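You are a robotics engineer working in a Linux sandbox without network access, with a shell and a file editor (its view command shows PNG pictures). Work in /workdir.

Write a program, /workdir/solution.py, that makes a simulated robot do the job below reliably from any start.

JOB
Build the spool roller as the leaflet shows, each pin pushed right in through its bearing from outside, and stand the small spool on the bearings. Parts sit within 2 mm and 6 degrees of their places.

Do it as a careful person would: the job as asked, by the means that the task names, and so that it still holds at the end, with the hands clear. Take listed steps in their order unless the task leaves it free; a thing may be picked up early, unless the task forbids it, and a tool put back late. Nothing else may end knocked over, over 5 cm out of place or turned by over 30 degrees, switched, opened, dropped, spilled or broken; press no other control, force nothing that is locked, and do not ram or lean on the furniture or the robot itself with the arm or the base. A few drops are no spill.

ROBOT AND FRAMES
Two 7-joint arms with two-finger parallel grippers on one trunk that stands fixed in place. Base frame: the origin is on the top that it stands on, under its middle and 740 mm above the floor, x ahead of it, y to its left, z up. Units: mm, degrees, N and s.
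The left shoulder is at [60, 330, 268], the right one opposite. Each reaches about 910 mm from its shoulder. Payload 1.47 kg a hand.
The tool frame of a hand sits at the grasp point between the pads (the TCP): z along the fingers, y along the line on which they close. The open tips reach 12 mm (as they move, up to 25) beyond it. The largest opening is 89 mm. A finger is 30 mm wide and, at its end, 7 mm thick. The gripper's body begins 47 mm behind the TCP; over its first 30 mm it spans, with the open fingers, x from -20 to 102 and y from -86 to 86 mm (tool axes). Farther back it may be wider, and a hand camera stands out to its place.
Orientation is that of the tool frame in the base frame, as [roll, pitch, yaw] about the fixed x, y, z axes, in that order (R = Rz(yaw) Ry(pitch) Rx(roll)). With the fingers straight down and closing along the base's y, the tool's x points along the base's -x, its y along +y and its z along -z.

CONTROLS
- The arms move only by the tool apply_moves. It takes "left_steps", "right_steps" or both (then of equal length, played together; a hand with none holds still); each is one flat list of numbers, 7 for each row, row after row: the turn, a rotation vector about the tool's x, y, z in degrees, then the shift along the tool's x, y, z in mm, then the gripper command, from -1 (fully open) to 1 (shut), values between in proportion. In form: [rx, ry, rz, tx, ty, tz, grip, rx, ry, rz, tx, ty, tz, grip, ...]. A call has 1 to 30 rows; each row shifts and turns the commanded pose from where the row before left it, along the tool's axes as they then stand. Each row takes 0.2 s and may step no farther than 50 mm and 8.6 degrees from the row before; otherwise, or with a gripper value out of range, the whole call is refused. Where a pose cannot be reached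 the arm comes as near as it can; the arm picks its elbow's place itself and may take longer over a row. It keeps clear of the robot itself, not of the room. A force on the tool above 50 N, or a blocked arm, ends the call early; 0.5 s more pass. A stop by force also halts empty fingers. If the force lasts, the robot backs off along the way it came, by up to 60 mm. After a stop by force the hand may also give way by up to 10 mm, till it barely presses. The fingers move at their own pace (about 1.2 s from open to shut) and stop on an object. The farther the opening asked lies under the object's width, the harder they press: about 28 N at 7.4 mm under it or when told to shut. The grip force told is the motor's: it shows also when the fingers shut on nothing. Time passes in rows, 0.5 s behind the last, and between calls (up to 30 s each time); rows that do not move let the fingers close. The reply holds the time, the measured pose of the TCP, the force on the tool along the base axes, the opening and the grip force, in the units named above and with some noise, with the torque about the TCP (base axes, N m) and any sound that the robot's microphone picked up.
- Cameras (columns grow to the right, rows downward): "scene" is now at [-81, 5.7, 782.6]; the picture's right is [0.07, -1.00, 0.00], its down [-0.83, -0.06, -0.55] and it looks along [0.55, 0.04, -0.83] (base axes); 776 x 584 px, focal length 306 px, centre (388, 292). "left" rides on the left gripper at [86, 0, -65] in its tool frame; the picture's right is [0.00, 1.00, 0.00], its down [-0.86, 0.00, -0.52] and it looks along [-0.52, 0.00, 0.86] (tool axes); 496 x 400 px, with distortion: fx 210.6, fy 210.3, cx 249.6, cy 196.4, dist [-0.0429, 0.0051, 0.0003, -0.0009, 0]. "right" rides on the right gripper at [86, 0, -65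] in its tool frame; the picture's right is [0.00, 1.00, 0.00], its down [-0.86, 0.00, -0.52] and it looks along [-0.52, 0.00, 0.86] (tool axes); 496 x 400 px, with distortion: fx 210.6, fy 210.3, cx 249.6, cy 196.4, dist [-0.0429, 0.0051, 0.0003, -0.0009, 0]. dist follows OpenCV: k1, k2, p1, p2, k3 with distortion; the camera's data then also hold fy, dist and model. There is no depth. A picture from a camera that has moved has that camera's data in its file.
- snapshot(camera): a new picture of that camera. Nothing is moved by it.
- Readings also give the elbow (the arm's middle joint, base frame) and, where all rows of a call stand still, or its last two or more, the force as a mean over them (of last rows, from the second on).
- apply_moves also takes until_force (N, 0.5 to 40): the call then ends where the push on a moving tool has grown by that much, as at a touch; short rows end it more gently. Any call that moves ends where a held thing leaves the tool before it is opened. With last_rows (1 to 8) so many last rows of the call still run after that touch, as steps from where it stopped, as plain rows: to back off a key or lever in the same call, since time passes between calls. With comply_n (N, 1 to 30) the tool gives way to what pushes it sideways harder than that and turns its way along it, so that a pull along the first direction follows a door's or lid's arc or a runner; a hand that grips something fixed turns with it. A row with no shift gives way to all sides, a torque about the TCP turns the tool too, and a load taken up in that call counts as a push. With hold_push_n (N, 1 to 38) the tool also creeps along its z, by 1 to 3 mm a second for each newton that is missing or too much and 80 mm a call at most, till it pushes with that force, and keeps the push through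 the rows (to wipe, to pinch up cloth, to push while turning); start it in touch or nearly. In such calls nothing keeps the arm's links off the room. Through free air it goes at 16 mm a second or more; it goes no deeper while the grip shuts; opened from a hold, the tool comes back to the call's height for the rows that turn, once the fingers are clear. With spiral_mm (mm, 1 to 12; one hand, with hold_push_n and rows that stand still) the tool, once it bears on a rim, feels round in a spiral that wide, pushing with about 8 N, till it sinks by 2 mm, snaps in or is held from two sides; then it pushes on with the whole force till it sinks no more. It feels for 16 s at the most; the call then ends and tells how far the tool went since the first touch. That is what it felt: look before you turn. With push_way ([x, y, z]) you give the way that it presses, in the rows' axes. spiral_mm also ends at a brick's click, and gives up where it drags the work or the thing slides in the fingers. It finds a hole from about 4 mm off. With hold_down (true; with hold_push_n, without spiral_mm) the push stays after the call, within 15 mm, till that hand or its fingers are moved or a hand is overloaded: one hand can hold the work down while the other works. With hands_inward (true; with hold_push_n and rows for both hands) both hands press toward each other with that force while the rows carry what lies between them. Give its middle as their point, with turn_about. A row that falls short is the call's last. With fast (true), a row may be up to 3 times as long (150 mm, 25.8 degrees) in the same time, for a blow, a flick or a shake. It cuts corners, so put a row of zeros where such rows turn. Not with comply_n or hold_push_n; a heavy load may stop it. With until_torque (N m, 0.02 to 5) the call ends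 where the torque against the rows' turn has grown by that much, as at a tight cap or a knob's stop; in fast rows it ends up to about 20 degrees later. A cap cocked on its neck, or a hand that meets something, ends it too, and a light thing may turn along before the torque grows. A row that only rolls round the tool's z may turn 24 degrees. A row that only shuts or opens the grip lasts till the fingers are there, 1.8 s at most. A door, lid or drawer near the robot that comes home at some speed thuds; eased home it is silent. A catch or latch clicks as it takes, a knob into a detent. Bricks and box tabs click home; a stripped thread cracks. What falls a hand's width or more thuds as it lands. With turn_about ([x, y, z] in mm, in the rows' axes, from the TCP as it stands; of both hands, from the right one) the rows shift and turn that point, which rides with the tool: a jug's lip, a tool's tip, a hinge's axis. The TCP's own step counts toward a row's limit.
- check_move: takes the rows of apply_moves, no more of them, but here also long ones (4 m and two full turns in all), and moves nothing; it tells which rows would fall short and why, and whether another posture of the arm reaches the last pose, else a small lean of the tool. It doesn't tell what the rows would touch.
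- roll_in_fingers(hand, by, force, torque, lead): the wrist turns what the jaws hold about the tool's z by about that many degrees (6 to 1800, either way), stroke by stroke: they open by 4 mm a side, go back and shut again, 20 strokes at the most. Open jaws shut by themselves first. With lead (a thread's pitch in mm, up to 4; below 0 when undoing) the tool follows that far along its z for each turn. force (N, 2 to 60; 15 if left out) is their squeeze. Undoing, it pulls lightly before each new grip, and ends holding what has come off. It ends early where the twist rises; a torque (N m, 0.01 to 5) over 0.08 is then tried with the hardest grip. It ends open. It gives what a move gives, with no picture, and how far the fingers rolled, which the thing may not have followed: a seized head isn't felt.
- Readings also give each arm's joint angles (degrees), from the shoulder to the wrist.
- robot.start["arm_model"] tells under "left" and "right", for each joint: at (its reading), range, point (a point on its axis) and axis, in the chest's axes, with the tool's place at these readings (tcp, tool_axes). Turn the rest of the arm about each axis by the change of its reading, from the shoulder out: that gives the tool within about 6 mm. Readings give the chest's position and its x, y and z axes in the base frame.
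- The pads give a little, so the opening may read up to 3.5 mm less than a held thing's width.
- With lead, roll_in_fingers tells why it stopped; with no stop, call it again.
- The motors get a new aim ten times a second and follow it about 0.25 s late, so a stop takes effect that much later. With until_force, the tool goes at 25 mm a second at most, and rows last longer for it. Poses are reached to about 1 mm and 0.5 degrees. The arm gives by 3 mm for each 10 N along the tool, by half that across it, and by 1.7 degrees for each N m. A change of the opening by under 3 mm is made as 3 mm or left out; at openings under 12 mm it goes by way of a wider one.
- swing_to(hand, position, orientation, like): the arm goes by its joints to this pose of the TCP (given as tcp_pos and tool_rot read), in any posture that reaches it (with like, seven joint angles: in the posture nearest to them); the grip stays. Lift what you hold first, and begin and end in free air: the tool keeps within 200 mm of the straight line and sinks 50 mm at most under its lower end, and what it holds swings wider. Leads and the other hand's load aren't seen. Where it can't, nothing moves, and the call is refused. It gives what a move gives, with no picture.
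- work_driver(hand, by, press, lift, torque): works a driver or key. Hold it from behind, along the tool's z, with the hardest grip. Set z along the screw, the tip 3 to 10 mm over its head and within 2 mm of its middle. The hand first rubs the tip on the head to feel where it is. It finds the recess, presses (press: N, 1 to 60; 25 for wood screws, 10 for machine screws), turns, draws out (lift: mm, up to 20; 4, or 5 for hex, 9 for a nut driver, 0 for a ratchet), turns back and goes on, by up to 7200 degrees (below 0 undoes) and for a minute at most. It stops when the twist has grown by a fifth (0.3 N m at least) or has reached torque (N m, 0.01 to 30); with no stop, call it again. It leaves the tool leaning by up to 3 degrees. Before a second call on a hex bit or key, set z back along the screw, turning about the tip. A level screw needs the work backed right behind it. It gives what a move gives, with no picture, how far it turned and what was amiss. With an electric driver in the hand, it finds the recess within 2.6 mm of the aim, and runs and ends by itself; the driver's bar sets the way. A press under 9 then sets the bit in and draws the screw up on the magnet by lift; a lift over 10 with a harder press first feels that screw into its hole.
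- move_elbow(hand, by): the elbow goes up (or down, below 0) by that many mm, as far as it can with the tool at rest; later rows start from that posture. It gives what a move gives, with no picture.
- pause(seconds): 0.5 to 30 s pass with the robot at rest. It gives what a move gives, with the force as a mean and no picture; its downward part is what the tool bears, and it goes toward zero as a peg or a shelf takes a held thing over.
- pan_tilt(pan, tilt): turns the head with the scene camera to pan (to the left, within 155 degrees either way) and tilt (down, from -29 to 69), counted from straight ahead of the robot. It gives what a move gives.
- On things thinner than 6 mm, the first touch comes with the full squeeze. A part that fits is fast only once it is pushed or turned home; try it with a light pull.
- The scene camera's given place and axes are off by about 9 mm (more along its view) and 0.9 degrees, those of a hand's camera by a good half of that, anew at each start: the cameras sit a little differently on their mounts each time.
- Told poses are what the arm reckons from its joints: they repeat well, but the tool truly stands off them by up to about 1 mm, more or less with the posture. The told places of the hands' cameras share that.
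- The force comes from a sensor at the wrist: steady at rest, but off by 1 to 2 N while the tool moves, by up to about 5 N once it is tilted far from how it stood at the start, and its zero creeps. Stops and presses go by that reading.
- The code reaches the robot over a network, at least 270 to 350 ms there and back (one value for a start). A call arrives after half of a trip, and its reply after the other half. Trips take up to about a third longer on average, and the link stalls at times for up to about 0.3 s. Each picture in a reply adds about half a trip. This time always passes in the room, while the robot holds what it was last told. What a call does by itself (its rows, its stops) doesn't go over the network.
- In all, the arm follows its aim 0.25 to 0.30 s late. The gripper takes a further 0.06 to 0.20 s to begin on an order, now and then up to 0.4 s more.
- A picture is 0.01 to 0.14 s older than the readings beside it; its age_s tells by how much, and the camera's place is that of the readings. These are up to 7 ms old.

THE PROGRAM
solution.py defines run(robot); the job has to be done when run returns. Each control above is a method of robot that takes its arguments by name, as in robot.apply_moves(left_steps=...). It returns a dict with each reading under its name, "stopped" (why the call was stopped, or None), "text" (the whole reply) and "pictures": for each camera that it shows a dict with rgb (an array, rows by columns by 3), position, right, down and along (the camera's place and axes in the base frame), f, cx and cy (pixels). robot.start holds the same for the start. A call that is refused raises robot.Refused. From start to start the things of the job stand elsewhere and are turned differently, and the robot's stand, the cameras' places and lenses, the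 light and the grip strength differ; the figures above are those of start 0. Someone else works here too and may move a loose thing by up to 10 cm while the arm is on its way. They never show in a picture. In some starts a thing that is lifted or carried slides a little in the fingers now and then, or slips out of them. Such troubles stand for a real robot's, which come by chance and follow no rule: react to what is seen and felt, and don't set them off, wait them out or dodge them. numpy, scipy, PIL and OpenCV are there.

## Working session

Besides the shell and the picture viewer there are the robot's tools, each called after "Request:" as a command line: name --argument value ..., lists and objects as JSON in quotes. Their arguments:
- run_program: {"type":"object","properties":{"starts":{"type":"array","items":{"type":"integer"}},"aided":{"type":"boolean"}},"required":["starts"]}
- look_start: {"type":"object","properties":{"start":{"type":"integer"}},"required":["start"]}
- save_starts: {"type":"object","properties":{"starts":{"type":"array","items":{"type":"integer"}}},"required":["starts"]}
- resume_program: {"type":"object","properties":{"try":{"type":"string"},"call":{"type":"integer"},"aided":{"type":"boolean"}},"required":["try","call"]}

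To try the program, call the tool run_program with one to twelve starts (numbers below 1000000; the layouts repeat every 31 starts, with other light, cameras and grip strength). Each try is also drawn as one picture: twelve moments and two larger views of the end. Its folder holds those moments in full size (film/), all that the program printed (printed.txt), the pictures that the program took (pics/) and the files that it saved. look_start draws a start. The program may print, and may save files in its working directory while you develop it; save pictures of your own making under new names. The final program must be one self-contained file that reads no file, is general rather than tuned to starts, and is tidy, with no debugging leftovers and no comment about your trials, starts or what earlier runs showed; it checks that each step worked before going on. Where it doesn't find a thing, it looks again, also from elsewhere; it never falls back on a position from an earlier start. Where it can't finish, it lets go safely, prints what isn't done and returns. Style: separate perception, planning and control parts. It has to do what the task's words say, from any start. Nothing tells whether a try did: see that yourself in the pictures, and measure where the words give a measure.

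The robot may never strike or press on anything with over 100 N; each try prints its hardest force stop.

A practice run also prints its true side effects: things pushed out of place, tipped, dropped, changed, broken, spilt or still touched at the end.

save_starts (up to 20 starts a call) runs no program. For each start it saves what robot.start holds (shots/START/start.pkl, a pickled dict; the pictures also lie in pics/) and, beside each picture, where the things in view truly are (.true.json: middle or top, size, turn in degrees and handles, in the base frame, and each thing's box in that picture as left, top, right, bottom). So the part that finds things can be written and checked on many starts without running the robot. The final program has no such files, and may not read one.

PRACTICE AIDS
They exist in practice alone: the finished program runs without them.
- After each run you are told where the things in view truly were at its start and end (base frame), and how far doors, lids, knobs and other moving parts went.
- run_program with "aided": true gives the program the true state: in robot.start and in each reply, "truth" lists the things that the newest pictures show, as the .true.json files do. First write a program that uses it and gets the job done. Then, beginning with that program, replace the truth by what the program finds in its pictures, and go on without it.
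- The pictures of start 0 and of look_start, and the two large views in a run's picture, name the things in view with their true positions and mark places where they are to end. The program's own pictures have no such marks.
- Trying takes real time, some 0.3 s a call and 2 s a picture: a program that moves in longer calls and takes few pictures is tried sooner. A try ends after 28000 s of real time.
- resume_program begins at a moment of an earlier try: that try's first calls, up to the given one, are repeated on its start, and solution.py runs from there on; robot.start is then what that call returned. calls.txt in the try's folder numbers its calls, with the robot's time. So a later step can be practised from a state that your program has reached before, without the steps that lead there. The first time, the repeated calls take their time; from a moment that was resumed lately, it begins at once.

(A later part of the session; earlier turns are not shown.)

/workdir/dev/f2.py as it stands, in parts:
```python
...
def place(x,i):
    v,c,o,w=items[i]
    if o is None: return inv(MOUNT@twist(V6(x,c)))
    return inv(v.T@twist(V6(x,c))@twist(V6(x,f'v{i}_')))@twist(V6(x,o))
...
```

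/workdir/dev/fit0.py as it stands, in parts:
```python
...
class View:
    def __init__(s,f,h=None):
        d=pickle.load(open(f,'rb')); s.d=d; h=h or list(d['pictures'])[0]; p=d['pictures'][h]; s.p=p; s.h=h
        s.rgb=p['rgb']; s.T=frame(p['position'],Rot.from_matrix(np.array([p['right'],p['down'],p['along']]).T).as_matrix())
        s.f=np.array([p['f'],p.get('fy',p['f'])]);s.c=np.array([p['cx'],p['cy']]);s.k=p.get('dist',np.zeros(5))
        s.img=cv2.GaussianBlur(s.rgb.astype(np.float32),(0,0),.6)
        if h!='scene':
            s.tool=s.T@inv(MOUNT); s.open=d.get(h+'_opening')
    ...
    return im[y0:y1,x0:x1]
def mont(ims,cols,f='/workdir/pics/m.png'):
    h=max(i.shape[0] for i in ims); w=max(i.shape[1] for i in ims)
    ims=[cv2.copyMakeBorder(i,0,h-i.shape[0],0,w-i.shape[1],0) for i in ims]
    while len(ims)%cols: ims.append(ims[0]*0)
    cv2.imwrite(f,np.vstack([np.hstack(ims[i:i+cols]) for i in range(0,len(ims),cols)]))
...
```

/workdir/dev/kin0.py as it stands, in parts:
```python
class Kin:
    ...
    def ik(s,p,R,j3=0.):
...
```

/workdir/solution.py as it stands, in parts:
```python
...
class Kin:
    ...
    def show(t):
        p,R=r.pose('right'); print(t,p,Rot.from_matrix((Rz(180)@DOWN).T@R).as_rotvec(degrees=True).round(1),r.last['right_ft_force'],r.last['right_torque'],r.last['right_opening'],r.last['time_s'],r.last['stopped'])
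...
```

```bash
mkdir -p /workdir/src; cd /workdir/src; cat > a_geometry.py <<'E'
"""Builds the spool roller: four bearings into the forks, four pins through them, the spool on top.

Parts of this file: geometry, part models, perception, planning, control, the job.
Lengths are mm, angles degrees, forces N; a pose is a 4 x 4 matrix in the robot's base frame.
"""
import itertools

import cv2
import numpy as np
from numpy.linalg import inv, norm
from scipy.spatial.transform import Rotation


# ======================================================================================
# Geometry
# ======================================================================================

def frame(position=(0, 0, 0), rotation=None):
    pose = np.eye(4)
    pose[:3, 3] = position
    if rotation is not None:
        pose[:3, :3] = rotation
    return pose


def shift(x=0.0, y=0.0, z=0.0):
    return frame((x, y, z))


def turn(axis, angle):
    return frame(rotation=Rotation.from_euler(axis, angle, degrees=True).as_matrix())


def twist(six):
    """The pose given by a shift and a rotation vector."""
    return frame(six[:3], Rotation.from_rotvec(six[3:], degrees=True).as_matrix())


def rotation_vector(pose):
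    return Rotation.from_matrix(pose[:3, :3]).as_rotvec(degrees=True)


def upright(x, y, yaw, z=0.0):
    return shift(x, y, z) @ turn('z', yaw)


def heading(pose):
    return float(np.degrees(np.arctan2(pose[1, 0], pose[0, 0])))


def wrap(angle, period=360.0):
    return (angle + period / 2) % period - period / 2


def moved(pose, points):
    return np.asarray(points, float) @ pose[:3, :3].T + pose[:3, 3]


def apart(a, b):
    """How far two poses stand from each other."""
    return float(norm(a[:3, 3] - b[:3, 3]))


def unit(vectors):
    return vectors / np.maximum(norm(vectors, axis=-1, keepdims=True), 1e-9)


FINGERS_DOWN = turn('x', 180)


class Shape:
    """A union of convex solids, with the edges by which it is recognised in a picture."""

    def __init__(self):
        self.normals, self.offsets, self.first_plane = np.zeros((0, 3)), np.zeros(0), []
        self.edges, self.corners = np.zeros((0, 4, 3)), []

    def loft(self, a, b, edges='abs'):
        """Adds the solid between two rings; edges picks those of ring a, ring b and the sides."""
        middle = (a.mean(0) + b.mean(0)) / 2
        next_a, next_b = np.roll(a, -1, 0), np.roll(b, -1, 0)

        def outward(normal, point):
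            return unit(normal) * np.sign(((point - middle) * normal).sum(-1, keepdims=True))

        sides = outward(np.cross(next_b - a, b - next_a), (a + b) / 2)
        cap_a = outward(np.cross(a - a.mean(0), next_a - a.mean(0)).sum(0), a[0])
        cap_b = outward(np.cross(b - b.mean(0), next_b - b.mean(0)).sum(0), b[0])
        self.first_plane.append(len(self.normals))
        self.normals = np.vstack([self.normals, cap_a, cap_b, sides])
        self.offsets = np.r_[self.offsets, cap_a @ a[0], cap_b @ b[0], (sides * a).sum(1)]
        self.corners.append(np.vstack([a, b]))
        kinds = {'a': (a, next_a, cap_a, sides), 'b': (b, next_b, cap_b, sides),
                 's': (a, b, np.roll(sides, 1, 0), sides)}
        for kind in edges:
            self.edges = np.vstack([self.edges, np.stack(np.broadcast_arrays(*kinds[kind]), 1)])
        return self

    def prism(self, outline, axis, start, end, edges='abs', mirror=(1, 1, 1)):
        return self.loft(ring(outline, axis, start) * mirror, ring(outline, axis, end) * mirror, edges)

    def box(self, xs, ys, zs, edges='abs'):
        return self.prism(rectangle(xs, ys), 2, zs[0], zs[1], edges)

    def mark(self, loop, normal):
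        """Adds a closed line on a face, such as the rim of a hole."""
        line = np.broadcast_arrays(loop, np.roll(loop, -1, 0), np.array(normal, float), np.zeros(3))
        self.edges = np.vstack([self.edges, np.stack(line, 1)])
        return self

    def hides(self, eye, points):
        """Which points the shape hides from the eye."""
        rate = (points - eye) @ self.normals.T
        reach = (self.offsets - 0.12 - self.normals @ eye) / np.where(abs(rate) < 1e-9, 1e-9, rate)
        enter = np.maximum.reduceat(np.where(rate < 0, reach, -1e9), self.first_plane, axis=1)
        leave = np.minimum.reduceat(np.where(rate >= 0, reach, 1e9), self.first_plane, axis=1)
        return ((enter < leave) & (enter < 1) & (leave > 0)).any(1)

    def edge_points(self, eye, spacing, outline_only=False):
        """Points on the edges that the eye sees, and the edges' directions there."""
        a, b, face0, face1 = self.edges.transpose(1, 0, 2)
        front0, front1 = ((eye - a) * face0).sum(1) > 0, ((eye - a) * face1).sum(1) > 0
        crease = front0 & front1 & ((face0 * face1).sum(1) < 0.8)
        used = np.flatnonzero((front0 != front1) | crease)
        counts = np.maximum(1, np.round(norm(b - a, axis=1)[used] / spacing)).astype(int)
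        index = np.repeat(used, counts)
        share = np.concatenate([(np.arange(n) + 0.5) / n for n in counts])
        points = a[index] + share[:, None] * (b - a)[index]
        outward = (face0 + face1)[index]
        if outline_only:
            sight = unit(points - eye)
            aside = unit(outward - sight * (outward * sight).sum(1, keepdims=True))
            seen = ~self.hides(eye, eye + 3 * (points + 0.5 * aside - eye))
        else:
            seen = ~self.hides(eye, points + 0.25 * outward)
        return points[seen], unit(b - a)[index][seen]


def arc(x, y, radius, start, end, count):
    angles = np.radians(np.linspace(start, end, count))
    return list(zip(x + radius * np.cos(angles), y + radius * np.sin(angles)))


def circle(x, y, radius, count, phase=0.0):
    return arc(x, y, radius, phase, phase + 360 - 360 / count, count)


def rectangle(xs, ys):
    return [(xs[0], ys[0]), (xs[1], ys[0]), (xs[1], ys[1]), (xs[0], ys[1])]


def ring(outline, axis, level):
    """A flat outline set at a level along an axis."""
    return np.insert(np.array(outline, float), axis, level, axis=1)


E
cat > b_models.py <<'E'
# ======================================================================================
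# Part models
# ======================================================================================
# Roller base: origin on the table under its middle, x along its length, y along the pins.
FORK_X, SLOT_Y, FORK_FACE_Y = 40.0, 21.0, 33.0
CHEEK_TOP, AXLE_Z, TAB_TOP = 33.8, 27.4, 44.0
FORKS = list(itertools.product((-1, 1), (-1, 1)))
# Bearing: origin in its middle, y along its axis.
BEARING_RADIUS, BEARING_WIDTH, BEARING_REST_Z = 11.0, 7.0, 21.0
# Pin: origin on its axis where head and shaft meet, x toward the tip.
HEAD_LENGTH, HEAD_WIDTH, SHAFT_LENGTH, PIN_REST_Z = 14.0, 15.0, 24.0, 11.5
# Spool: origin in its middle, y along its axis.
SPOOL_RADIUS, SPOOL_WIDTH, SPOOL_REST_Z = 70.0, 46.0, 75.5
SPOOL_SEATED_Z = AXLE_Z + np.sqrt((SPOOL_RADIUS + BEARING_RADIUS) ** 2 - FORK_X ** 2)
# Gripper, in the tool frame.
FULL_OPENING, FINGER_HALF_WIDTH = 89.0, 15.0
CAMERA_MOUNT = frame((86, 0, -65), Rotation.from_euler('xyz', (-31.15, 0, 90), degrees=True).as_matrix())


def base_shape():
    plate = [point for k, (sx, sy) in enumerate(((1, 1), (-1, 1), (-1, -1), (1, -1)))
             for point in arc(sx * 62.8, sy * 30.8, 12.2, 90 * k, 90 * k + 90, 6)]
    shape = Shape().prism(plate, 2, 6.2, 7.0, 'b')
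    cheek = ([(27.2, 7), (52.85, 7)] + arc(48.85, CHEEK_TOP - 4, 4, 0, 90, 5)
             + arc(31.2, CHEEK_TOP - 4, 4, 90, 180, 5))
    hole = circle(FORK_X, AXLE_Z, 4, 12)
    for sx, sy in FORKS:
        mirror = (sx, sy, 1)
        shape.prism(cheek, 1, 9, 17, mirror=mirror).prism(cheek, 1, 25.1, 32.9, mirror=mirror)
        shape.prism(rectangle((27.2, 52.85), (7, 22.9)), 1, 16.5, 25.6, 's', mirror)
        shape.mark(ring(hole, 1, 32.9) * mirror, (0, sy, 0)).mark(ring(hole, 1, 9) * mirror, (0, -sy, 0))
    tab = [(24.6, 7), (31.05, 7), (31.05, TAB_TOP), (28.8, TAB_TOP), (24.6, 36.2)]
    for sy in (-1, 1):
        shape.prism(tab, 0, -12, 12, mirror=(1, sy, 1))
    return shape


def bearing_shape():
    shape = Shape().prism(circle(0, 0, BEARING_RADIUS, 32), 1, -BEARING_WIDTH / 2, BEARING_WIDTH / 2)
    for side, seal_rim in itertools.product((-1, 1), (5.4, 9.6)):
        shape.mark(ring(circle(0, 0, seal_rim, 24), 1, side * BEARING_WIDTH / 2), (0, side, 0))
    return shape


def pin_shape():
    shaft = circle(0, 0, 3.8, 24)
    shape = Shape().prism(circle(0, 0, 8.0, 8, 22.5), 0, 0.2 - HEAD_LENGTH, 0)
    shape.prism(shaft, 0, -0.5, SHAFT_LENGTH - 2.35, 'bs')
    return shape.loft(ring(shaft, 0, SHAFT_LENGTH - 2.35), ring(circle(0, 0, 2, 24), 0, SHAFT_LENGTH), 'bs')


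def spool_shape():
    shape = Shape().prism(circle(0, 0, 58.4, 48), 1, -18.7, 18.7)
    for side in (-1, 1):
        shape.prism(circle(0, 0, SPOOL_RADIUS, 60), 1, side * 19, side * SPOOL_WIDTH / 2)
    return shape


def tip_reach(opening):
    """How far the finger tips reach beyond the TCP; they swing on links as they open."""
    return -31.3 + float(np.sqrt(54.85 ** 2 - (opening / 2 - 8.9) ** 2))


def finger_shape(opening):
    inner, tip, shape = opening / 2 + 0.2, tip_reach(opening), Shape()
    for side in (-1, 1):
        shape.box((-14.75, 14.75), (side * inner, side * (inner + 7)), (tip - 32, tip), 'bs')
        shape.box((-7.8, 7.8), (side * (inner + 6), side * (inner + 13.6)), (tip - 32, tip - 10.4), 'bs')
    return shape


def gripper_screen(opening, margin):
    """All of the gripper that stands in its own camera's view, grown by a margin."""
    inner, tip, shape = opening / 2 - margin, tip_reach(opening) + margin, Shape()
    for side in (-1, 1):
        shape.box((-15 - margin, 15 + margin), (side * inner, side * (inner + 7 + 2 * margin)), (-60, tip))
        shape.box((-8 - margin, 8 + margin), (side * inner, side * (inner + 14 + 2 * margin)), (-60, tip - 10))
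    return shape.box((-20, 20), (-150, 150), (-62, tip - 34))


BASE, BEARING, PIN, SPOOL = base_shape(), bearing_shape(), pin_shape(), spool_shape()


def bearing_seat(fork):
    """A bearing's place in a fork, in the base's frame."""
    return shift(fork[0] * FORK_X, fork[1] * SLOT_Y, AXLE_Z)


def pin_seat(fork):
    """A pin's place in a fork, in the base's frame."""
    return upright(fork[0] * FORK_X, fork[1] * FORK_FACE_Y, -90 * fork[1], AXLE_Z)


E
cat > c_picture.py <<'E'
# ======================================================================================
# Perception: pictures and model fitting
# ======================================================================================

class Picture:
    """A picture with its camera's pose; of a hand camera also with the tool's pose and opening."""

    def __init__(self, data, tool=None, opening=None, mount=None):
        self.rgb, self.tool, self.opening = data['rgb'], tool, opening
        self.smooth = cv2.GaussianBlur(self.rgb.astype(np.float32), (0, 0), 0.6)
        self.size = np.array(self.rgb.shape[1::-1])
        self.focal = np.array([data['f'], data.get('fy', data['f'])])
        self.centre = np.array([data['cx'], data['cy']]) - 0.5
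        self.lens = np.array(data.get('dist', np.zeros(5)), float)
        if tool is None:
            self.pose = frame(data['position'], np.array([data['right'], data['down'], data['along']]).T)
        else:
            self.pose = tool @ mount

    def pixels(self, points):
        """Where points given in the camera's frame show."""
        x, y = np.moveaxis(points[..., :2] / np.maximum(points[..., 2:], 1.0), -1, 0)
        k1, k2, p1, p2, k3 = self.lens
        r2 = x * x + y * y
        near = np.minimum(r2, 4.0)
        gain = 1 + near * (k1 + near * (k2 + near * k3))
        bent = np.stack([x * gain + 2 * p1 * x * y + p2 * (r2 + 2 * x * x),
                         y * gain + 2 * p2 * x * y + p1 * (r2 + 2 * y * y)], -1)
        return np.clip(bent * self.focal + self.centre, -5000, 5000)

    def project(self, points):
        return self.pixels(moved(inv(self.pose), points))

    def on_level(self, pixels, z):
        """The points at height z that show at these pixels."""
        flat = ((np.asarray(pixels, float) - self.centre) / self.focal).reshape(-1, 1, 2)
        flat = cv2.undistortPoints(flat, np.eye(3), self.lens).reshape(-1, 2)
        rays = np.c_[flat, np.ones(len(flat))] @ self.pose[:3, :3].T
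        return self.pose[:3, 3] + rays * ((z - self.pose[2, 3]) / np.minimum(rays[:, 2:], -1e-3))

    def holds(self, pixels, border=4):
        return ((pixels >= border) & (pixels < self.size - 1 - border)).all(-1)

    def sample(self, image, pixels, smooth=cv2.INTER_LINEAR):
        return cv2.remap(image, pixels.astype(np.float32), None, smooth, borderMode=cv2.BORDER_REPLICATE)

    def silhouette(self, shape, pose):
        mask, to_camera = np.zeros(self.rgb.shape[:2], np.uint8), inv(self.pose) @ pose
        for corners in shape.corners:
            hull = cv2.convexHull(np.round(self.pixels(moved(to_camera, corners)) * 8).astype(np.int32))
            cv2.fillConvexPoly(mask, hull, 1, shift=3)
        return mask > 0

    def screens(self, margin=1.5):
        """What of the hand stands in the view, as (shape, pose) pairs."""
        return [] if self.tool is None else [(gripper_screen(self.opening, margin), self.tool)]

    def find_edges(self, pixels, normals, reach):
        """Along each normal, the offset to the likeliest edge, and that edge's strength."""
        offsets = np.arange(-reach - 1, reach + 1.01, 0.5)
        lines = pixels[:, None] + offsets[None, :, None] * normals[:, None]
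        along = normals[:, None, ::-1] * (-1, 1)
        profile = sum(self.sample(self.smooth, lines + k * along, cv2.INTER_CUBIC) for k in (-1, 0, 1)) / 3
        slope, offsets = norm(profile[:, 2:] - profile[:, :-2], axis=2), offsets[1:-1]
        peak = (slope[:, 1:-1] >= slope[:, 2:]) & (slope[:, 1:-1] > slope[:, :-2])
        merit = peak * np.sqrt(slope[:, 1:-1]) * np.exp(-(offsets[1:-1] / reach) ** 2)
        rows, best = np.arange(len(pixels)), merit.argmax(1) + 1
        before, top, after = slope[rows, best - 1], slope[rows, best], slope[rows, best + 1]
        fine = 0.25 * (before - after) / np.minimum(before - 2 * top + after, -1e-6)
        return offsets[best] + fine, top * (merit.max(1) > 0)


class Sighting:
    """A shape in a picture; place gives its pose in the camera's frame from the fitted values."""

    def __init__(self, picture, shape, place, screens=(), spacing=1.0, outline_only=False):
        self.picture, self.shape, self.place = picture, shape, place
        self.screens, self.spacing, self.outline_only = screens, spacing, outline_only
        self.expected, self.support = 0, 0.0

    def match(self, values, reach):
        """Pairs the shape's visible edge points with edges of the picture."""
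        picture, pose = self.picture, self.place(values)
        points, ways = self.shape.edge_points(inv(pose)[:3, 3], self.spacing, self.outline_only)
        pixels = picture.pixels(moved(pose, points))
        normals = unit(picture.pixels(moved(pose, points + 0.1 * ways)) - pixels)[:, ::-1] * (1, -1)
        seen = picture.holds(pixels)
        for screen, screen_pose in self.screens:
            camera = inv(screen_pose) @ picture.pose
            seen &= ~screen.hides(camera[:3, 3], moved(camera @ pose, points))
        self.points, self.normals, self.expected = points[seen], normals[seen], int(seen.sum())
        self.targets, self.weights = pixels[seen], np.zeros(self.expected)
        if self.expected:
            offsets, strength = picture.find_edges(self.targets, self.normals, reach)
            self.targets = self.targets + offsets[:, None] * self.normals
            self.weights = np.minimum(strength / 20, 1) * (strength > 4)

    def misfit(self, values):
        pixels = self.picture.pixels(moved(self.place(values), self.points))
        return ((pixels - self.targets) * self.normals).sum(1)


def fit_edges(sightings, spread, reaches):
    """The values, around zero with the given spread, that lay the shapes on the pictures' edges."""
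    spread = np.array(spread, float)
    free, values = np.flatnonzero(spread), np.zeros(len(spread))
    prior = 0.5 / spread[free] ** 2

    def misfit(at):
        return np.concatenate([sighting.misfit(at) for sighting in sightings])

    for reach in reaches:
        for sighting in sightings:
            sighting.match(values, reach)
        weights, error = np.concatenate([s.weights for s in sightings]), misfit(values)
        slopes = np.stack([misfit(values + 0.01 * np.eye(len(values))[k]) - error for k in free], 1) / 0.01
        step = np.zeros(len(free))
        for _ in range(10):
            trust = weights / (1 + ((error + slopes @ step) / max(0.35, reach / 4)) ** 2) ** 1.5
            step = -np.linalg.solve(slopes.T @ (slopes * trust[:, None]) + np.diag(prior),
                                    slopes.T @ (trust * error) + prior * values[free])
        values[free] += step
    for sighting in sightings:
        on_edge = (abs(sighting.misfit(values)) < 0.8) & (sighting.weights > 0)
        sighting.support = on_edge.sum() / max(sighting.expected, 1)
    return values


def fit_pose(picture, shape, guess, spread, reaches, screens=None, spacing=1.0):
    """A shape's pose near a guess, and the share of its edges that the picture bears out."""
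    start = inv(picture.pose) @ guess
    sighting = Sighting(picture, shape, lambda v: start @ twist(v),
                        picture.screens() if screens is None else screens, spacing)
    pose = guess @ twist(fit_edges([sighting], spread, reaches))
    return pose, (sighting.support if sighting.expected >= 25 else 0.0)


E
cat > e_control.py <<'E'
# ======================================================================================
# Control
# ======================================================================================

class Arm:
    """One arm with its gripper and camera; it moves to poses given in the base frame."""

    def __init__(self, robot, side):
        self.robot, self.side, self.reply = robot, side, robot.start
        self.aim, self.mount = self.pose, CAMERA_MOUNT
        self.grip = self.grip_for(self.opening)

    def reading(self, name):
        return np.array(self.reply[f'{self.side}_{name}'], float)

    @property
    def pose(self):
        turned = Rotation.from_euler('xyz', self.reading('tool_rot'), degrees=True)
        return frame(self.reading('tcp_pos'), turned.as_matrix())

    @property
    def joints(self):
        return self.reading('joint angles')

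    @property
    def opening(self):
        return float(self.reading('opening'))

    @staticmethod
    def grip_for(opening):
        return float(np.interp(opening, (0, 14.8, 21.9, 44.9, 66.8, 88.7), (1, 0.66, 0.5, 0, -0.5, -1)))

    def send(self, rows, **options):
        """Plays rows; tells whether they ran to their end."""
        steps = [float(value) for row in rows for value in (*row, self.grip)]
        self.reply = self.robot.apply_moves(**{f'{self.side}_steps': steps}, **options)
        return not self.reply['stopped']

    def move(self, goal, step=30.0, **options):
        """Goes straight to a pose, a step each row; tells whether nothing stopped it on the way."""
        start = self.aim
        way, swing = goal[:3, 3] - start[:3, 3], rotation_vector(inv(start) @ goal)
        count = int(max(1, np.ceil(norm(way) / step), np.ceil(norm(swing) / 7)))
        stations = [shift(*way * k / count) @ start @ twist(np.r_[0, 0, 0, swing * k / count])
                    for k in range(count + 1)]
        rows = [np.r_[swing / count, (inv(a) @ b)[:3, 3]] for a, b in zip(stations, stations[1:])]
        for first in range(0, count, 30):
            if not self.send(rows[first:first + 30], **options):
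                self.aim = self.pose
                if 'on the row' in self.reply['stopped']:
                    share = (self.aim[:3, 3] - start[:3, 3]) @ way / max(way @ way, 1e-9)
                    self.aim = shift(*way * share) @ start @ twist(np.r_[0, 0, 0, swing * share])
                return False
        self.aim = goal
        return True

    def swing(self, goal, joints):
        """Goes by the joints to a pose, in the posture nearest to the given one."""
        angles = Rotation.from_matrix(goal[:3, :3]).as_euler('xyz', degrees=True)
        self.reply = self.robot.swing_to(hand=self.side, position=goal[:3, 3].tolist(),
                                         orientation=angles.tolist(), like=[float(q) for q in joints])
        self.aim = self.pose if self.reply['stopped'] else goal
        return not self.reply['stopped']

    def set_opening(self, opening):
        self.grip = self.grip_for(opening)
        self.send([np.zeros(6)])

    def rest(self, seconds=0.5):
        """Lets the arm settle; gives the mean force on the tool."""
        self.reply = self.robot.pause(seconds=seconds)
        return self.reading('ft_force')

    def look(self):
        self.rest()
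        data = self.robot.snapshot(camera=self.side)['pictures'][self.side]
        return Picture(data, self.pose, self.opening, self.mount)


E
cd ..; cat > dev/dbg.py <<'E'
import pickle as _pk
np.set_printoptions(precision=2,suppress=True,linewidth=170)
_n=[0]
def _wrap_look():
    old=Picture.__init__
    def init(self,data,tool=None,opening=None,mount=None):
        old(self,data,tool,opening,mount)
        _n[0]+=1; self.n=_n[0]
        if SAVE: _pk.dump(dict(data=data,tool=tool,opening=opening,mount=mount),open(f'p{_n[0]:03d}.pkl','wb'))
    Picture.__init__=init
SAVE=True
_wrap_look()
def six(T): return np.r_[T[:3,3],rotation_vector(T)].round(2)
def truths(reply):
    T={}
    for t in reply.get('truth',[]): T.setdefault(t['name'],[]).append(t)
    return T
E
cat > dev/view.py <<'E'
import glob,sys,pickle
for _f in sorted(glob.glob('/workdir/src/[a-z]_*.py')): exec(open(_f).read())
np.set_printoptions(precision=2,suppress=True,linewidth=170)
def six(T): return np.r_[T[:3,3],rotation_vector(T)].round(2)
def load(run,n,mount=None):
    d=pickle.load(open(glob.glob(f'/workdir/runs/{run:03d}_*')[0]+f'/p{n:03d}.pkl','rb'))
    if mount is not None: d['mount']=mount
    return Picture(**d)
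def draw(p,items=(),sc=3,box=None,gamma=1):
    im=(255*(p.rgb[...,::-1]/255.)**gamma).astype(np.uint8)
    im=cv2.resize(im,None,fx=sc,fy=sc,interpolation=cv2.INTER_CUBIC);al=[]
    for k,(shape,T) in enumerate(items):
        P,_=shape.edge_points((inv(T)@p.pose)[:3,3],1.0);uv=p.project(moved(T,P));al.append(uv)
        for q in (uv+.5)*sc-.5: cv2.circle(im,tuple(int(x) for x in q*16),11,[(0,0,255),(255,0,255),(255,0,0),(0,255,0)][k%4],-1,cv2.LINE_AA,4)
    if box is None and al:
        uv=np.vstack(al);box=[*np.maximum(uv.min(0)-8,0),*(uv.max(0)+8)]
    if box is None: return im
    x0,y0,x1,y1=[int(b*sc) for b in box]
    return im[y0:y1,x0:x1]
def mont(ims,cols,f='/workdir/pics/m.png'):
    h=max(i.shape[0] for i in ims); w=max(i.shape[1] for i in ims)
    ims=[cv2.copyMakeBorder(i,0,h-i.shape[0],0,w-i.shape[1],0) for i in ims]
    while len(ims)%cols: ims.append(ims[0]*0)
    cv2.imwrite(f,np.vstack([np.hstack(ims[i:i+cols]) for i in range(0,len(ims),cols)]))
E
cat > dev/t1.py <<'E'
exec(open('/workdir/dev/view.py').read())
X=pickle.load(open('/workdir/dev/x2.pkl','rb'))
M0=frame([86,0,-65],Rotation.from_euler('xyz',[-31.2,0,90],degrees=True).as_matrix())
def P(f,op):
    d=pickle.load(open(f,'rb'));p=list(d['pictures'].values())[0]
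    T=frame(p['position'],np.array([p['right'],p['down'],p['along']]).T)
    return Picture(p,T@inv(M0),op,CAMERA_MOUNT)
OP=[88.7,66.8,44.9,21.9,14.8,8.0]
def cal(ps):
    S=[Sighting(p,finger_shape(p.opening),lambda v: inv(twist(v)@CAMERA_MOUNT),outline_only=True) for p in ps]
    v=fit_edges(S,[6,6,6,.6,.6,.6],[20,16,12,8,5,3,2,1.5]);return twist(v)@CAMERA_MOUNT,[round(s.support,2) for s in S]
for run,c in (('005','c'),('006','d')):
    M=M0@twist(np.array([X[f'_{c}{j}'] for j in range(6)]))
    for sel in ([0],[2],[4],[0,4],[0,2,4],[0,1,2,3,4,5]):
        m,s=cal([P(f'/workdir/runs/{run}_start21/snap_g{i}.pkl',OP[i]) for i in sel])
        print(run,sel,six(shift(z=-30)@m@inv(M)@shift(z=30)),s)
    for i in range(3):
        m,s=cal([P(f'/workdir/runs/{run}_start21/snap_b{i}.pkl',88.8)]);print(' b',six(shift(z=-30)@m@inv(M)@shift(z=30)),s)
E
time python3 dev/t1.py
```

```text
005 [0] [-0.18  0.02  0.05 -0.12 -0.13 -0.07] [np.float64(0.91)]
005 [2] [ 0.08  0.02  0.02 -0.04  0.08  0.04] [np.float64(0.96)]
005 [4] [ 0.04 -0.    0.31 -0.02  0.4   0.03] [np.float64(0.97)]
005 [0, 4] [ 0.06  0.01  0.1  -0.07  0.19 -0.03] [np.float64(0.89), np.float64(0.97)]
005 [0, 2, 4] [ 0.1   0.02  0.07 -0.06  0.23 -0.01] [np.float64(0.87), np.float64(0.96), np.float64(0.97)]
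005 [0, 1, 2, 3, 4, 5] [ 0.2   0.01  0.05 -0.04  0.37  0.01] [np.float64(0.86), np.float64(0.96), np.float64(0.96), np.float64(0.95), np.float64(0.97), np.float64(0.97)]
 b [-0.11  0.03  0.01 -0.12 -0.18 -0.1 ] [np.float64(0.95)]
 b [-0.17  0.03  0.07 -0.09 -0.18 -0.06] [np.float64(0.95)]
 b [-0.27  0.03  0.07 -0.05 -0.26 -0.01] [np.float64(0.95)]
006 [0] [-0.15 -0.04 -0.08  0.02 -0.16 -0.05] [np.float64(0.92)]
006 [2] [ 0.06 -0.04 -0.14  0.09  0.03 -0.07] [np.float64(0.93)]
006 [4] [ 0.01  0.03  0.05 -0.03  0.36 -0.05] [np.float64(0.93)]
006 [0, 4] [-0.03 -0.02 -0.09  0.06  0.02  0.03] [np.float64(0.92), np.float64(0.93)]
006 [0, 2, 4] [ 0.05 -0.02 -0.11  0.08  0.11  0.03] [np.float64(0.91), np.float64(0.93), np.float64(0.92)]
006 [0, 1, 2, 3, 4, 5] [ 0.17 -0.03 -0.13  0.09  0.29  0.02] [np.float64(0.9), np.float64(0.92), np.float64(0.93), np.float64(0.93), np.float64(0.91), np.float64(0.97)]
 b [-0.02 -0.02 -0.16  0.01 -0.05 -0.02] [np.float64(0.94)]
 b [-0.01 -0.11 -0.15  0.04 -0.08 -0.1 ] [np.float64(0.95)]
 b [-0.11 -0.01 -0.16  0.01 -0.25 -0.05] [np.float64(0.95)]
real	0m1.176s
user	0m1.194s
sys	0m0.087s
```

```bash
cd /workdir; cat > dev/exp_common.py <<'E'
from scipy.spatial.transform import Rotation as Rot
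def tool_at(p,h): return upright(p[0],p[1],h,p[2])@FINGERS_DOWN
def goto(a,T,j3=0):
    q=Kin(a.robot.start,a.side).ik(T[:3,3],T[:3,:3],j3); assert q is not None,T
    a.swing(T,q)
def calib(a,p):
    S=[Sighting(p,finger_shape(p.opening),lambda v: inv(twist(v)@CAMERA_MOUNT),outline_only=True)]
    v=fit_edges(S,[6,6,6,.6,.6,.6],[20,16,12,8,5,3,2,1.5]);a.mount=twist(v)@CAMERA_MOUNT;p.pose=p.tool@a.mount
    print('calib',v,S[0].support)
def st(a,t=''): 
    print(t,six(inv(a.aim)@a.pose),a.pose[:3,3],'F',a.pose[:3,:3].T@a.reading('ft_force'),'T',a.pose[:3,:3].T@a.reading('torque'),a.opening,a.reading('gripper_force'),(a.reply['stopped'] or '')[:70],[l for l in a.reply['text'].split('\n') if 'sound' in l or 'heard' in l or 'click' in l])
def see_base(a,B):
    p=a.look();B,s=fit_pose(p,BASE,B,[5,5,1,.3,.3,3],[8,5,3,2,1.5],spacing=1.5);print('base',p.n,six(B),round(s,2));return B
E
cat > dev/e1.py <<'E'
def run(robot):
    T=truths(robot.start);L=Arm(robot,'left');R=Arm(robot,'right')
    goto(L,tool_at([450,250,350],0))
    b=T['roller base'][0];B=upright(*b['centre'][:2],b['yaw'])
    goto(R,tool_at([*b['centre'][:2],110],b['yaw']-90))
    calib(R,R.look()); B=see_base(R,B)
    for k,fork in enumerate(FORKS):
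        t=T['skate bearing'][k];K=upright(*t['centre'][:2],t['yaw'],21)
        R.set_opening(22)
        goto(R,tool_at([*K[:2,3],100],t['yaw']))
        R.move(tool_at([*K[:2,3],68],t['yaw']))
        p=R.look();K2,s=fit_pose(p,BEARING,K,[1,1,.5,0,0,1],[3,2,1.5],spacing=.7);print('bearing',p.n,six(K2),s)
        G=tool_at([*K[:2,3],32-8+23.5],t['yaw'])
        R.move(G,step=5,until_force=5);st(R,'down');R.set_opening(0);st(R,'grip');R.rest();st(R)
        R.move(shift(z=55)@G,step=12);st(R,'up')
        S=B@bearing_seat(fork)
        goto(R,tool_at([*S[:2,3],100],heading(B)))
        R.move(tool_at([*S[:2,3],33.8+14+23.5+6],heading(B)),step=8)
        B=see_base(R,B);S=B@bearing_seat(fork);st(R,'over')
        R.move(tool_at([*S[:2,3],B[2,3]+33.8+23.5-3],heading(B)),step=4,until_force=3);st(R,'in');R.rest();st(R)
        R.move(R.aim@shift(z=-1.5));R.look()
        R.set_opening(13);st(R,'open');R.move(shift(z=40)@R.aim);R.look()
E
cat > dev/mk.sh <<'E'
cd /workdir; cat src/[a-e]_*.py dev/dbg.py dev/kin0.py dev/exp_common.py $1 > solution.py
E
sh dev/mk.sh dev/e1.py
```

```text
(no output)
```

Request:
run_program --starts '[21]' --aided true

```text
start 21: the program ran to its end; ended at 137 s after 94 calls; force stops 0; side effects: none; picture: runs/008_start21/film.png
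truly, at the start (base frame, mm): roller base middle [513.0, -58.0, 22.0], turned 69.0 degrees; skate bearing middle [399.0, -402.0, 21.0], turned 92.0 degrees; axle pin middle [494.0, -399.0, 11.0], turned 92.0 degrees; skate bearing middle [397.0, -346.0, 21.0], turned 92.0 degrees; axle pin middle [492.0, -343.0, 11.0], turned 92.0 degrees; skate bearing middle [395.0, -290.0, 21.0], turned 92.0 degrees; axle pin middle [480.0, -287.0, 11.0], turned 92.0 degrees; skate bearing middle [393.0, -234.0, 21.0], turned 92.0 degrees; axle pin middle [478.0, -231.0, 11.0], turned 92.0 degrees; small spool middle [462.0, 244.0, 76.0], turned 111.0 degrees; leaflet middle [194.0, -47.0, 133.0], turned 96.0 degrees; roller parts tray middle [446.0, -317.0, 9.0], turned 92.0 degrees; small spool tray middle [462.0, 244.0, 8.0], turned 111.0 degrees
truly, at the end (base frame, mm): roller base middle [513.0, -58.0, 22.0], turned 69.0 degrees; skate bearing middle [519.0, -103.0, 25.0], turned 69.0 degrees; axle pin middle [494.0, -399.0, 11.0], turned 92.0 degrees; skate bearing middle [480.0, -88.0, 25.0], turned 69.0 degrees; axle pin middle [492.0, -343.0, 11.0], turned 92.0 degrees; skate bearing middle [547.0, -29.0, 25.0], turned 69.0 degrees; axle pin middle [480.0, -287.0, 11.0], turned 92.0 degrees; skate bearing middle [508.0, -14.0, 25.0], turned 69.0 degrees; axle pin middle [478.0, -231.0, 11.0], turned 92.0 degrees; small spool middle [462.0, 244.0, 76.0], turned 111.0 degrees; small spool tray middle [462.0, 244.0, 8.0], turned 111.0 degrees; leaflet middle [194.0, -47.0, 133.0], turned 96.0 degrees; roller parts tray middle [446.0, -317.0, 9.0], turned 92.0 degrees
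 59.5] F [-0.06  0.13 -0.4 ] T [0.02 0.02 0.  ] 7.1 27.8  []
open [ 0.02 -0.18  0.7  -0.1   0.1   0.23] [479.2 -88.3  60.3] F [-0.16 -0.15 -0.2 ] T [-0.02  0.03  0.  ] 13.6 0.1  []
bearing 11 [ 395.18 -289.97   20.89    0.      0.     92.22] 0.8819672131147541
down [ 0.2   0.11  0.2  -0.1  -0.1   0.2 ] [ 395.1 -289.8   47.3] F [-0.2   0.09  0.1 ] T [-0.    0.04  0.02] 22.8 0.1  []
grip [ 0.2   0.01  0.2  -0.1  -0.1   0.1 ] [ 395.  -289.8   47.3] F [-0.2  -0.11 -0.5 ] T [-0.02  0.04  0.01] 7.1 27.9  []
 [ 0.2   0.01  0.2  -0.1  -0.1   0.1 ] [ 395.  -289.8   47.3] F [ 0.2  -0.09 -0.2 ] T [-0.02 -0.03  0.01] 7.1 28.3  []
up [ 0.21 -0.29  0.   -0.1  -0.1   0.1 ] [ 394.7 -289.8  102.5] F [-0.41  0.29  0.2 ] T [0.03 0.06 0.01] 7.1 27.8  []
base 12 [513.07 -58.27   0.05   0.11  -0.01  69.32] 0.74
over [-0.21  0.03  0.4   0.1  -0.1   0.11] [547.  -28.7  76.9] F [ 0.02 -0.22  0.  ] T [-0.05 -0.    0.  ] 6.8 27.9  []
in [-0.19  0.49  0.01  0.1  -0.1   0.09] [547.3 -28.7  59.4] F [-0.49 -0.46 -0.7 ] T [-0.03  0.03 -0.  ] 6.8 27.8 stopped in row 6 (right hand): the force on the tool changed by as muc []
 [-0.06  0.55  0.01  0.1  -0.1   0.19] [547.4 -28.6  59.4] F [-0.16 -0.15 -0.1 ] T [-0.03  0.01 -0.01] 6.8 28.4  []
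open [-0.16  0.58 -0.29  0.1  -0.1   0.09] [547.4 -28.7  61.2] F [-0.09  0.04  0.2 ] T [-0.02  0.02  0.02] 13.6 0.0  []
bearing 15 [ 392.99 -233.83   20.88    0.      0.     91.93] 0.8885245901639345
down [ 0.01 -0.2  -0.2   0.2  -0.2  -0.1 ] [ 392.8 -234.    47.7] F [-0.09 -0.2  -0.2 ] T [-0.05  0.02  0.  ] 22.8 0.1  []
grip [ 0.01 -0.2  -0.3   0.2  -0.2  -0.1 ] [ 392.8 -234.    47.8] F [ 0.  -0.1 -0.3] T [-0.01  0.01  0.  ] 7.1 27.9  []
 [ 0.01 -0.2  -0.3   0.2  -0.2  -0.1 ] [ 392.8 -234.    47.8] F [ 0.21 -0.19 -0.4 ] T [-0.02 -0.01  0.  ] 7.1 27.9  []
up [-0.1  0.1 -0.4  0.2 -0.2 -0.1] [ 393.1 -234.1  102.9] F [-0.2   0.09 -0.3 ] T [0.01 0.03 0.02] 7.1 27.8  []
base 16 [512.86 -58.39  -0.1    0.29   0.11  69.  ] 0.79
over [ 0.32  0.65 -0.1   0.    0.   -0.28] [508.3 -13.4  77.4] F [-0.13 -0.06 -0.2 ] T [-0.02  0.03 -0.  ] 7.1 28.2  []
in [ 0.5   0.26 -0.   -0.1   0.1  -0.03] [508.1 -13.2  59.4] F [-0.16 -0.15 -0.5 ] T [-0.   -0.03  0.01] 7.1 28.4 stopped in row 6 (right hand): the force on the tool changed by as muc []
 [ 0.63  0.32 -0.1  -0.1   0.1  -0.03] [508.2 -13.1  59.5] F [ 0.19 -0.07 -0.2 ] T [-0.03 -0.01  0.01] 7.1 27.7  []
open [ 0.55  0.13 -0.1  -0.1   0.1  -0.03] [508.  -13.1  61. ] F [ 0.16  0.15 -0.1 ] T [-0.   -0.    0.01] 13.6 0.0  []
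```

```bash
cd /workdir; head -16 runs/008_start21/printed.txt; tail -1 runs/008_start21/calls.txt
```

```text
calib [ 6.39 -4.65 -0.15  0.21 -0.12  0.43] 0.9366515837104072
base 2 [512.72 -57.83   0.09   0.04  -0.03  69.27] 0.8
bearing 3 [ 399.18 -401.96   20.93    0.      0.     91.93] 0.8360655737704918
down [ 0.11 -0.2   0.4   0.    0.2  -0.  ] [ 398.8 -401.9   47.1] F [ 0.11 -0.3  -0.1 ] T [-0.07 -0.01  0.01] 21.9 0.0  []
grip [ 0.1 -0.1  0.2 -0.1  0.1  0. ] [ 398.9 -401.9   47.3] F [-0.09 -0.2  -0.5 ] T [-0.06  0.01 -0.  ] 7.1 27.8  []
 [ 0.1 -0.1  0.2 -0.1  0.1  0. ] [ 398.9 -401.9   47.3] F [-0.1  0.1 -0.2] T [-0.03 -0.   -0.  ] 6.8 28.1  []
up [ 0.2  -0.09 -0.3  -0.1   0.1   0.  ] [ 398.9 -401.8  102.8] F [-0.1 -0.  -0. ] T [-0.03  0.03  0.01] 6.8 28.5  []
base 4 [513.01 -58.34   0.32   0.14   0.03  69.3 ] 0.82
over [-0.36 -0.4   0.1   0.2   0.1   0.07] [ 517.7 -102.9   77.2] F [-0.15  0.16 -0.2 ] T [ 0.01  0.03 -0.  ] 6.8 28.0  []
in [-0.32  0.24 -0.01  0.2   0.1   0.19] [ 518.6 -103.5   59.3] F [-0.13 -0.06 -0.5 ] T [-0.03  0.03 -0.  ] 6.8 27.7 stopped in row 6 (right hand): the force on the tool changed by as muc []
 [-0.39  0.05 -0.01  0.2   0.1   0.09] [ 518.4 -103.5   59.3] F [-0.15  0.16 -0.2 ] T [0.03 0.03 0.01] 6.8 27.3  []
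open [-0.48  0.09 -0.61  0.2   0.1   0.09] [ 518.4 -103.6   61.4] F [-0.11 -0.28  0.1 ] T [-0.06  0.02 -0.  ] 13.6 0.1  []
bearing 7 [ 397.31 -345.91   20.98    0.      0.     91.94] 0.7967213114754098
down [-0.41  0.29 -0.2  -0.1   0.   -0.1 ] [ 397.3 -346.4   47.7] F [-0.1 -0.  -0.2] T [-0.02  0.03  0.  ] 22.8 0.0  []
grip [-0.31  0.29 -0.1  -0.1   0.   -0.2 ] [ 397.3 -346.3   47.6] F [-0.2  -0.11 -0.3 ] T [-0.03  0.03  0.01] 7.1 27.9  []
 [-0.31  0.19 -0.1  -0.1   0.   -0.2 ] [ 397.2 -346.3   47.6] F [-0.1 -0.  -0.1] T [-0.01 -0.   -0.  ] 7.1 27.6  []
94 136.3 s snapshot
```

```bash
cd /workdir; cat > dev/e2.py <<'E'
def run(robot):
    R=Arm(robot,'right');R.mount=twist(np.array([6.39,-4.65,-0.15,0.21,-0.12,0.43]))@CAMERA_MOUNT
    B=upright(513,-58.3,69.25);R.set_opening(89)
    goto(R,B@tool_at([0,0,110],-90));B=see_base(R,B)
    for u,h in ((-40,-90),(40,-90),(0,-140)):
        G=B@upright(u,0,h)@shift(75,0,27)@FINGERS_DOWN@turn('y',-22)
        R.move(shift(z=70)@G);R.move(G,step=10,until_force=5);st(R);R.look();R.move(shift(z=70)@G)
E
sh dev/mk.sh dev/e2.py
```

```text
(no output)
```

Request:
resume_program --try "008_start21" --call 94 --aided true

```text
start 21: the program ran to its end; ended at 170 s after 19 calls; force stops 0; side effects: none; picture: runs/009_start21/film.png
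truly, at the start (base frame, mm): roller base middle [513.0, -58.0, 22.0], turned 69.0 degrees; skate bearing middle [399.0, -402.0, 21.0], turned 92.0 degrees; axle pin middle [494.0, -399.0, 11.0], turned 92.0 degrees; skate bearing middle [397.0, -346.0, 21.0], turned 92.0 degrees; axle pin middle [492.0, -343.0, 11.0], turned 92.0 degrees; skate bearing middle [395.0, -290.0, 21.0], turned 92.0 degrees; axle pin middle [480.0, -287.0, 11.0], turned 92.0 degrees; skate bearing middle [393.0, -234.0, 21.0], turned 92.0 degrees; axle pin middle [478.0, -231.0, 11.0], turned 92.0 degrees; small spool middle [462.0, 244.0, 76.0], turned 111.0 degrees; leaflet middle [194.0, -47.0, 133.0], turned 96.0 degrees; roller parts tray middle [446.0, -317.0, 9.0], turned 92.0 degrees; small spool tray middle [462.0, 244.0, 8.0], turned 111.0 degrees
truly, at the end (base frame, mm): roller base middle [513.0, -58.0, 22.0], turned 69.0 degrees; skate bearing middle [519.0, -103.0, 25.0], turned 69.0 degrees; axle pin middle [494.0, -399.0, 11.0], turned 92.0 degrees; skate bearing middle [480.0, -88.0, 25.0], turned 69.0 degrees; axle pin middle [492.0, -343.0, 11.0], turned 92.0 degrees; skate bearing middle [547.0, -29.0, 25.0], turned 69.0 degrees; axle pin middle [480.0, -287.0, 11.0], turned 92.0 degrees; skate bearing middle [508.0, -14.0, 25.0], turned 69.0 degrees; axle pin middle [478.0, -231.0, 11.0], turned 92.0 degrees; small spool middle [462.0, 244.0, 76.0], turned 111.0 degrees; roller parts tray middle [446.0, -317.0, 9.0], turned 92.0 degrees; leaflet middle [194.0, -47.0, 133.0], turned 96.0 degrees; small spool tray middle [462.0, 244.0, 8.0], turned 111.0 degrees
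base 1 [512.7  -57.76  -0.01   0.03   0.09  69.25] 0.79
 [ 0.32 -0.36  0.01 -0.28 -0.03 -0.07] [ 569.1 -121.5   26.8] F [-0.02  0.22  0.01] T [0.04 0.04 0.01] 88.7 0.0  []
 [ 0.76 -0.42 -0.14 -0.28  0.07 -0.07] [597.9 -46.8  26.7] F [-0.13  0.13 -0.16] T [0.03 0.03 0.01] 88.7 0.1  []
 [ 0.31 -0.25  0.71 -0.04 -0.19 -0.08] [ 537.7 -128.5   26.2] F [ 0.56 -0.21 -0.23] T [-0.02 -0.07 -0.  ] 88.7 0.1  []
```

```bash
cd /workdir; cat > dev/t2.py <<'E'
exec(open('/workdir/dev/view.py').read())
out=[]
for n in (2,3,4):
    p=load(9,n);B,s=fit_pose(p,BASE,upright(513,-58.3,69.25),[2,2,1,.3,.3,1],[5,3,2,1.5]);print(six(B),s,p.pose[:3,3])
    im=draw(p,[(BASE,B)],3.5,gamma=.7);out.append(im)
    if n==2:
        uv=p.project(moved(B,np.vstack(BASE.corners)));out.append(draw(p,[],3.5,[*(uv.min(0)-8),*(uv.max(0)+8)],gamma=.7))
mont(out,2)
E
python3 dev/t2.py
```

```text
[512.78 -57.4    1.47   0.88   0.26  68.62] 0.9093023255813953 [ 673.76 -156.58   52.86]
[512.89 -58.29   1.73   0.58   0.78  69.85] 0.838479809976247 [702.26 -81.98  52.36]
[513.26 -57.1    0.77   0.05  -0.25  69.12] 0.7746212121212122 [ 577.78 -231.17   51.59]
```

View /workdir/pics/m.png

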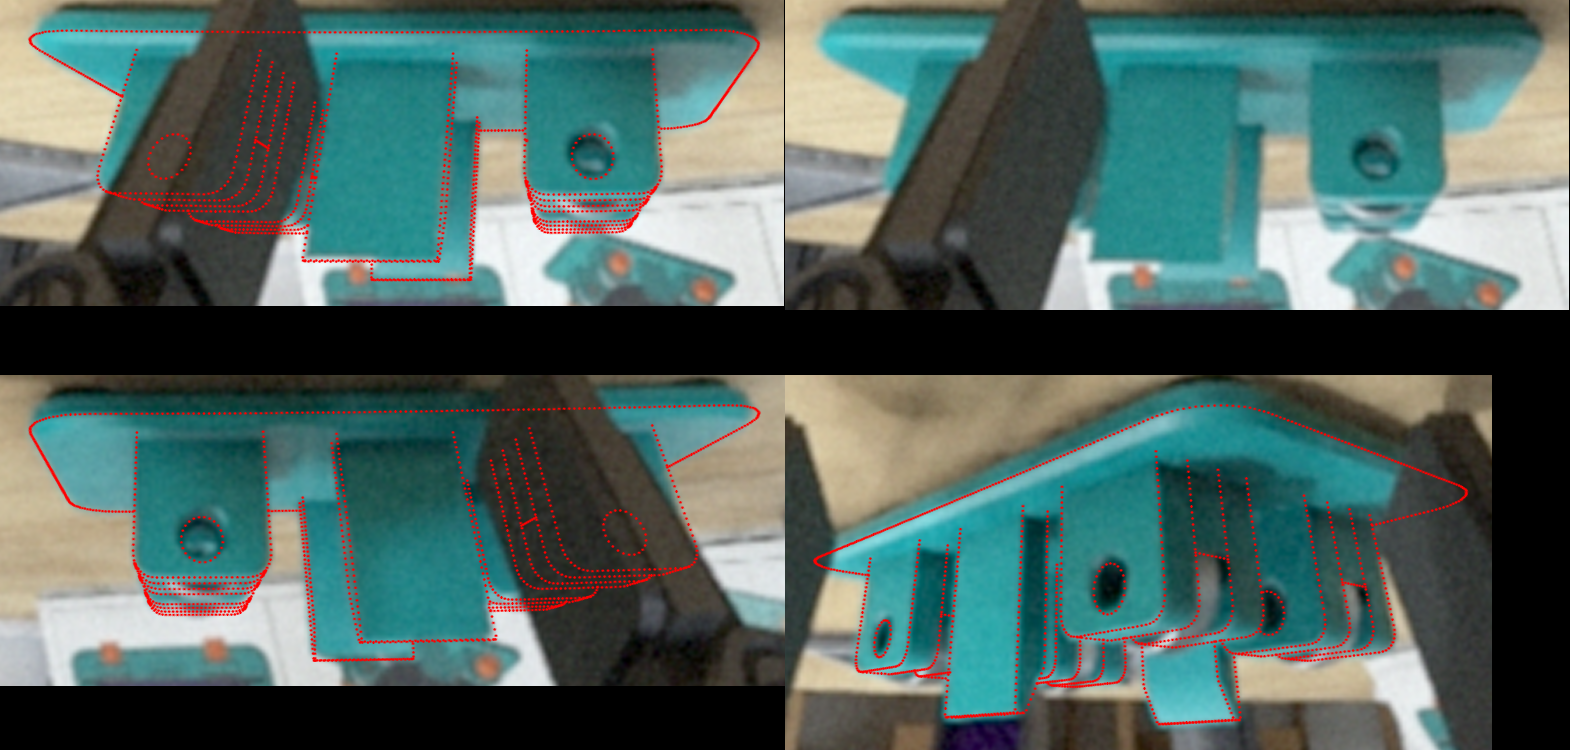

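```bash
cd /workdir; sed -i 's/CHEEK_TOP, AXLE_Z, TAB_TOP = 33.8, 27.4, 44.0/CHEEK_TOP, AXLE_Z, TAB_TOP = 33.8, 26.0, 44.0/; /hole = circle/d; /shape.mark(ring(hole/d' src/b_models.py; cat > dev/e3.py <<'E'
def run(robot):
    R=Arm(robot,'right');R.mount=twist(np.array([6.39,-4.65,-0.15,0.21,-0.12,0.43]))@CAMERA_MOUNT
    B=upright(513,-58.3,69.25)
    for P,fork,sg in ((upright(494,-399,2,11.5)@shift(-5),(-1,1),1),(upright(478,-231,182,11.5)@shift(-5),(-1,-1),-1)):
        R.set_opening(30);R.move(shift(z=100-R.pose[2,3])@R.aim)
        H=shift(-17,0,19.4)@(np.eye(4) if sg>0 else turn('z',180))@FINGERS_DOWN
        goto(R,shift(z=70)@P@H);R.move(shift(z=22)@P@H)
        p=R.look();P,s=fit_pose(p,PIN,P,[3,3,.3,0,0,3],[6,4,3,2,1.5],spacing=.7);print('pin',p.n,six(P),s)
        R.move(P@H,step=5,until_force=5);st(R,'down');R.set_opening(0);st(R,'grip')
        R.move(shift(z=70)@R.aim,step=12)
        S=B@pin_seat(fork)
        goto(R,shift(z=60)@S@shift(-30)@H)
        R.move(S@shift(-30)@H,step=10)
        p=R.look();B,s=fit_pose(p,BASE,B,[5,5,1,.3,.3,3],[8,5,3,2,1.5],spacing=1.5);print('base',p.n,six(B),s)
        Q,s=fit_pose(p,PIN,p.tool@inv(H),[2,.5,2,0,5,1],[5,3,2,1.5],screens=p.screens(.3),spacing=.7);print('held',six(H@inv(p.tool)@Q),s)
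        S=B@pin_seat(fork)
        for d in (-25,-22,-19,-16,-13,-10,-8,-6,-4,-2,0,2,4):
            R.move(S@shift(d)@H,step=3,until_force=25);R.rest();st(R,d)
        B=see_base(R,B)
        R.set_opening(25);R.move(shift(z=40)@R.aim);B=see_base(R,B)
E
sh dev/mk.sh dev/e3.py
```

```text
(no output)
```

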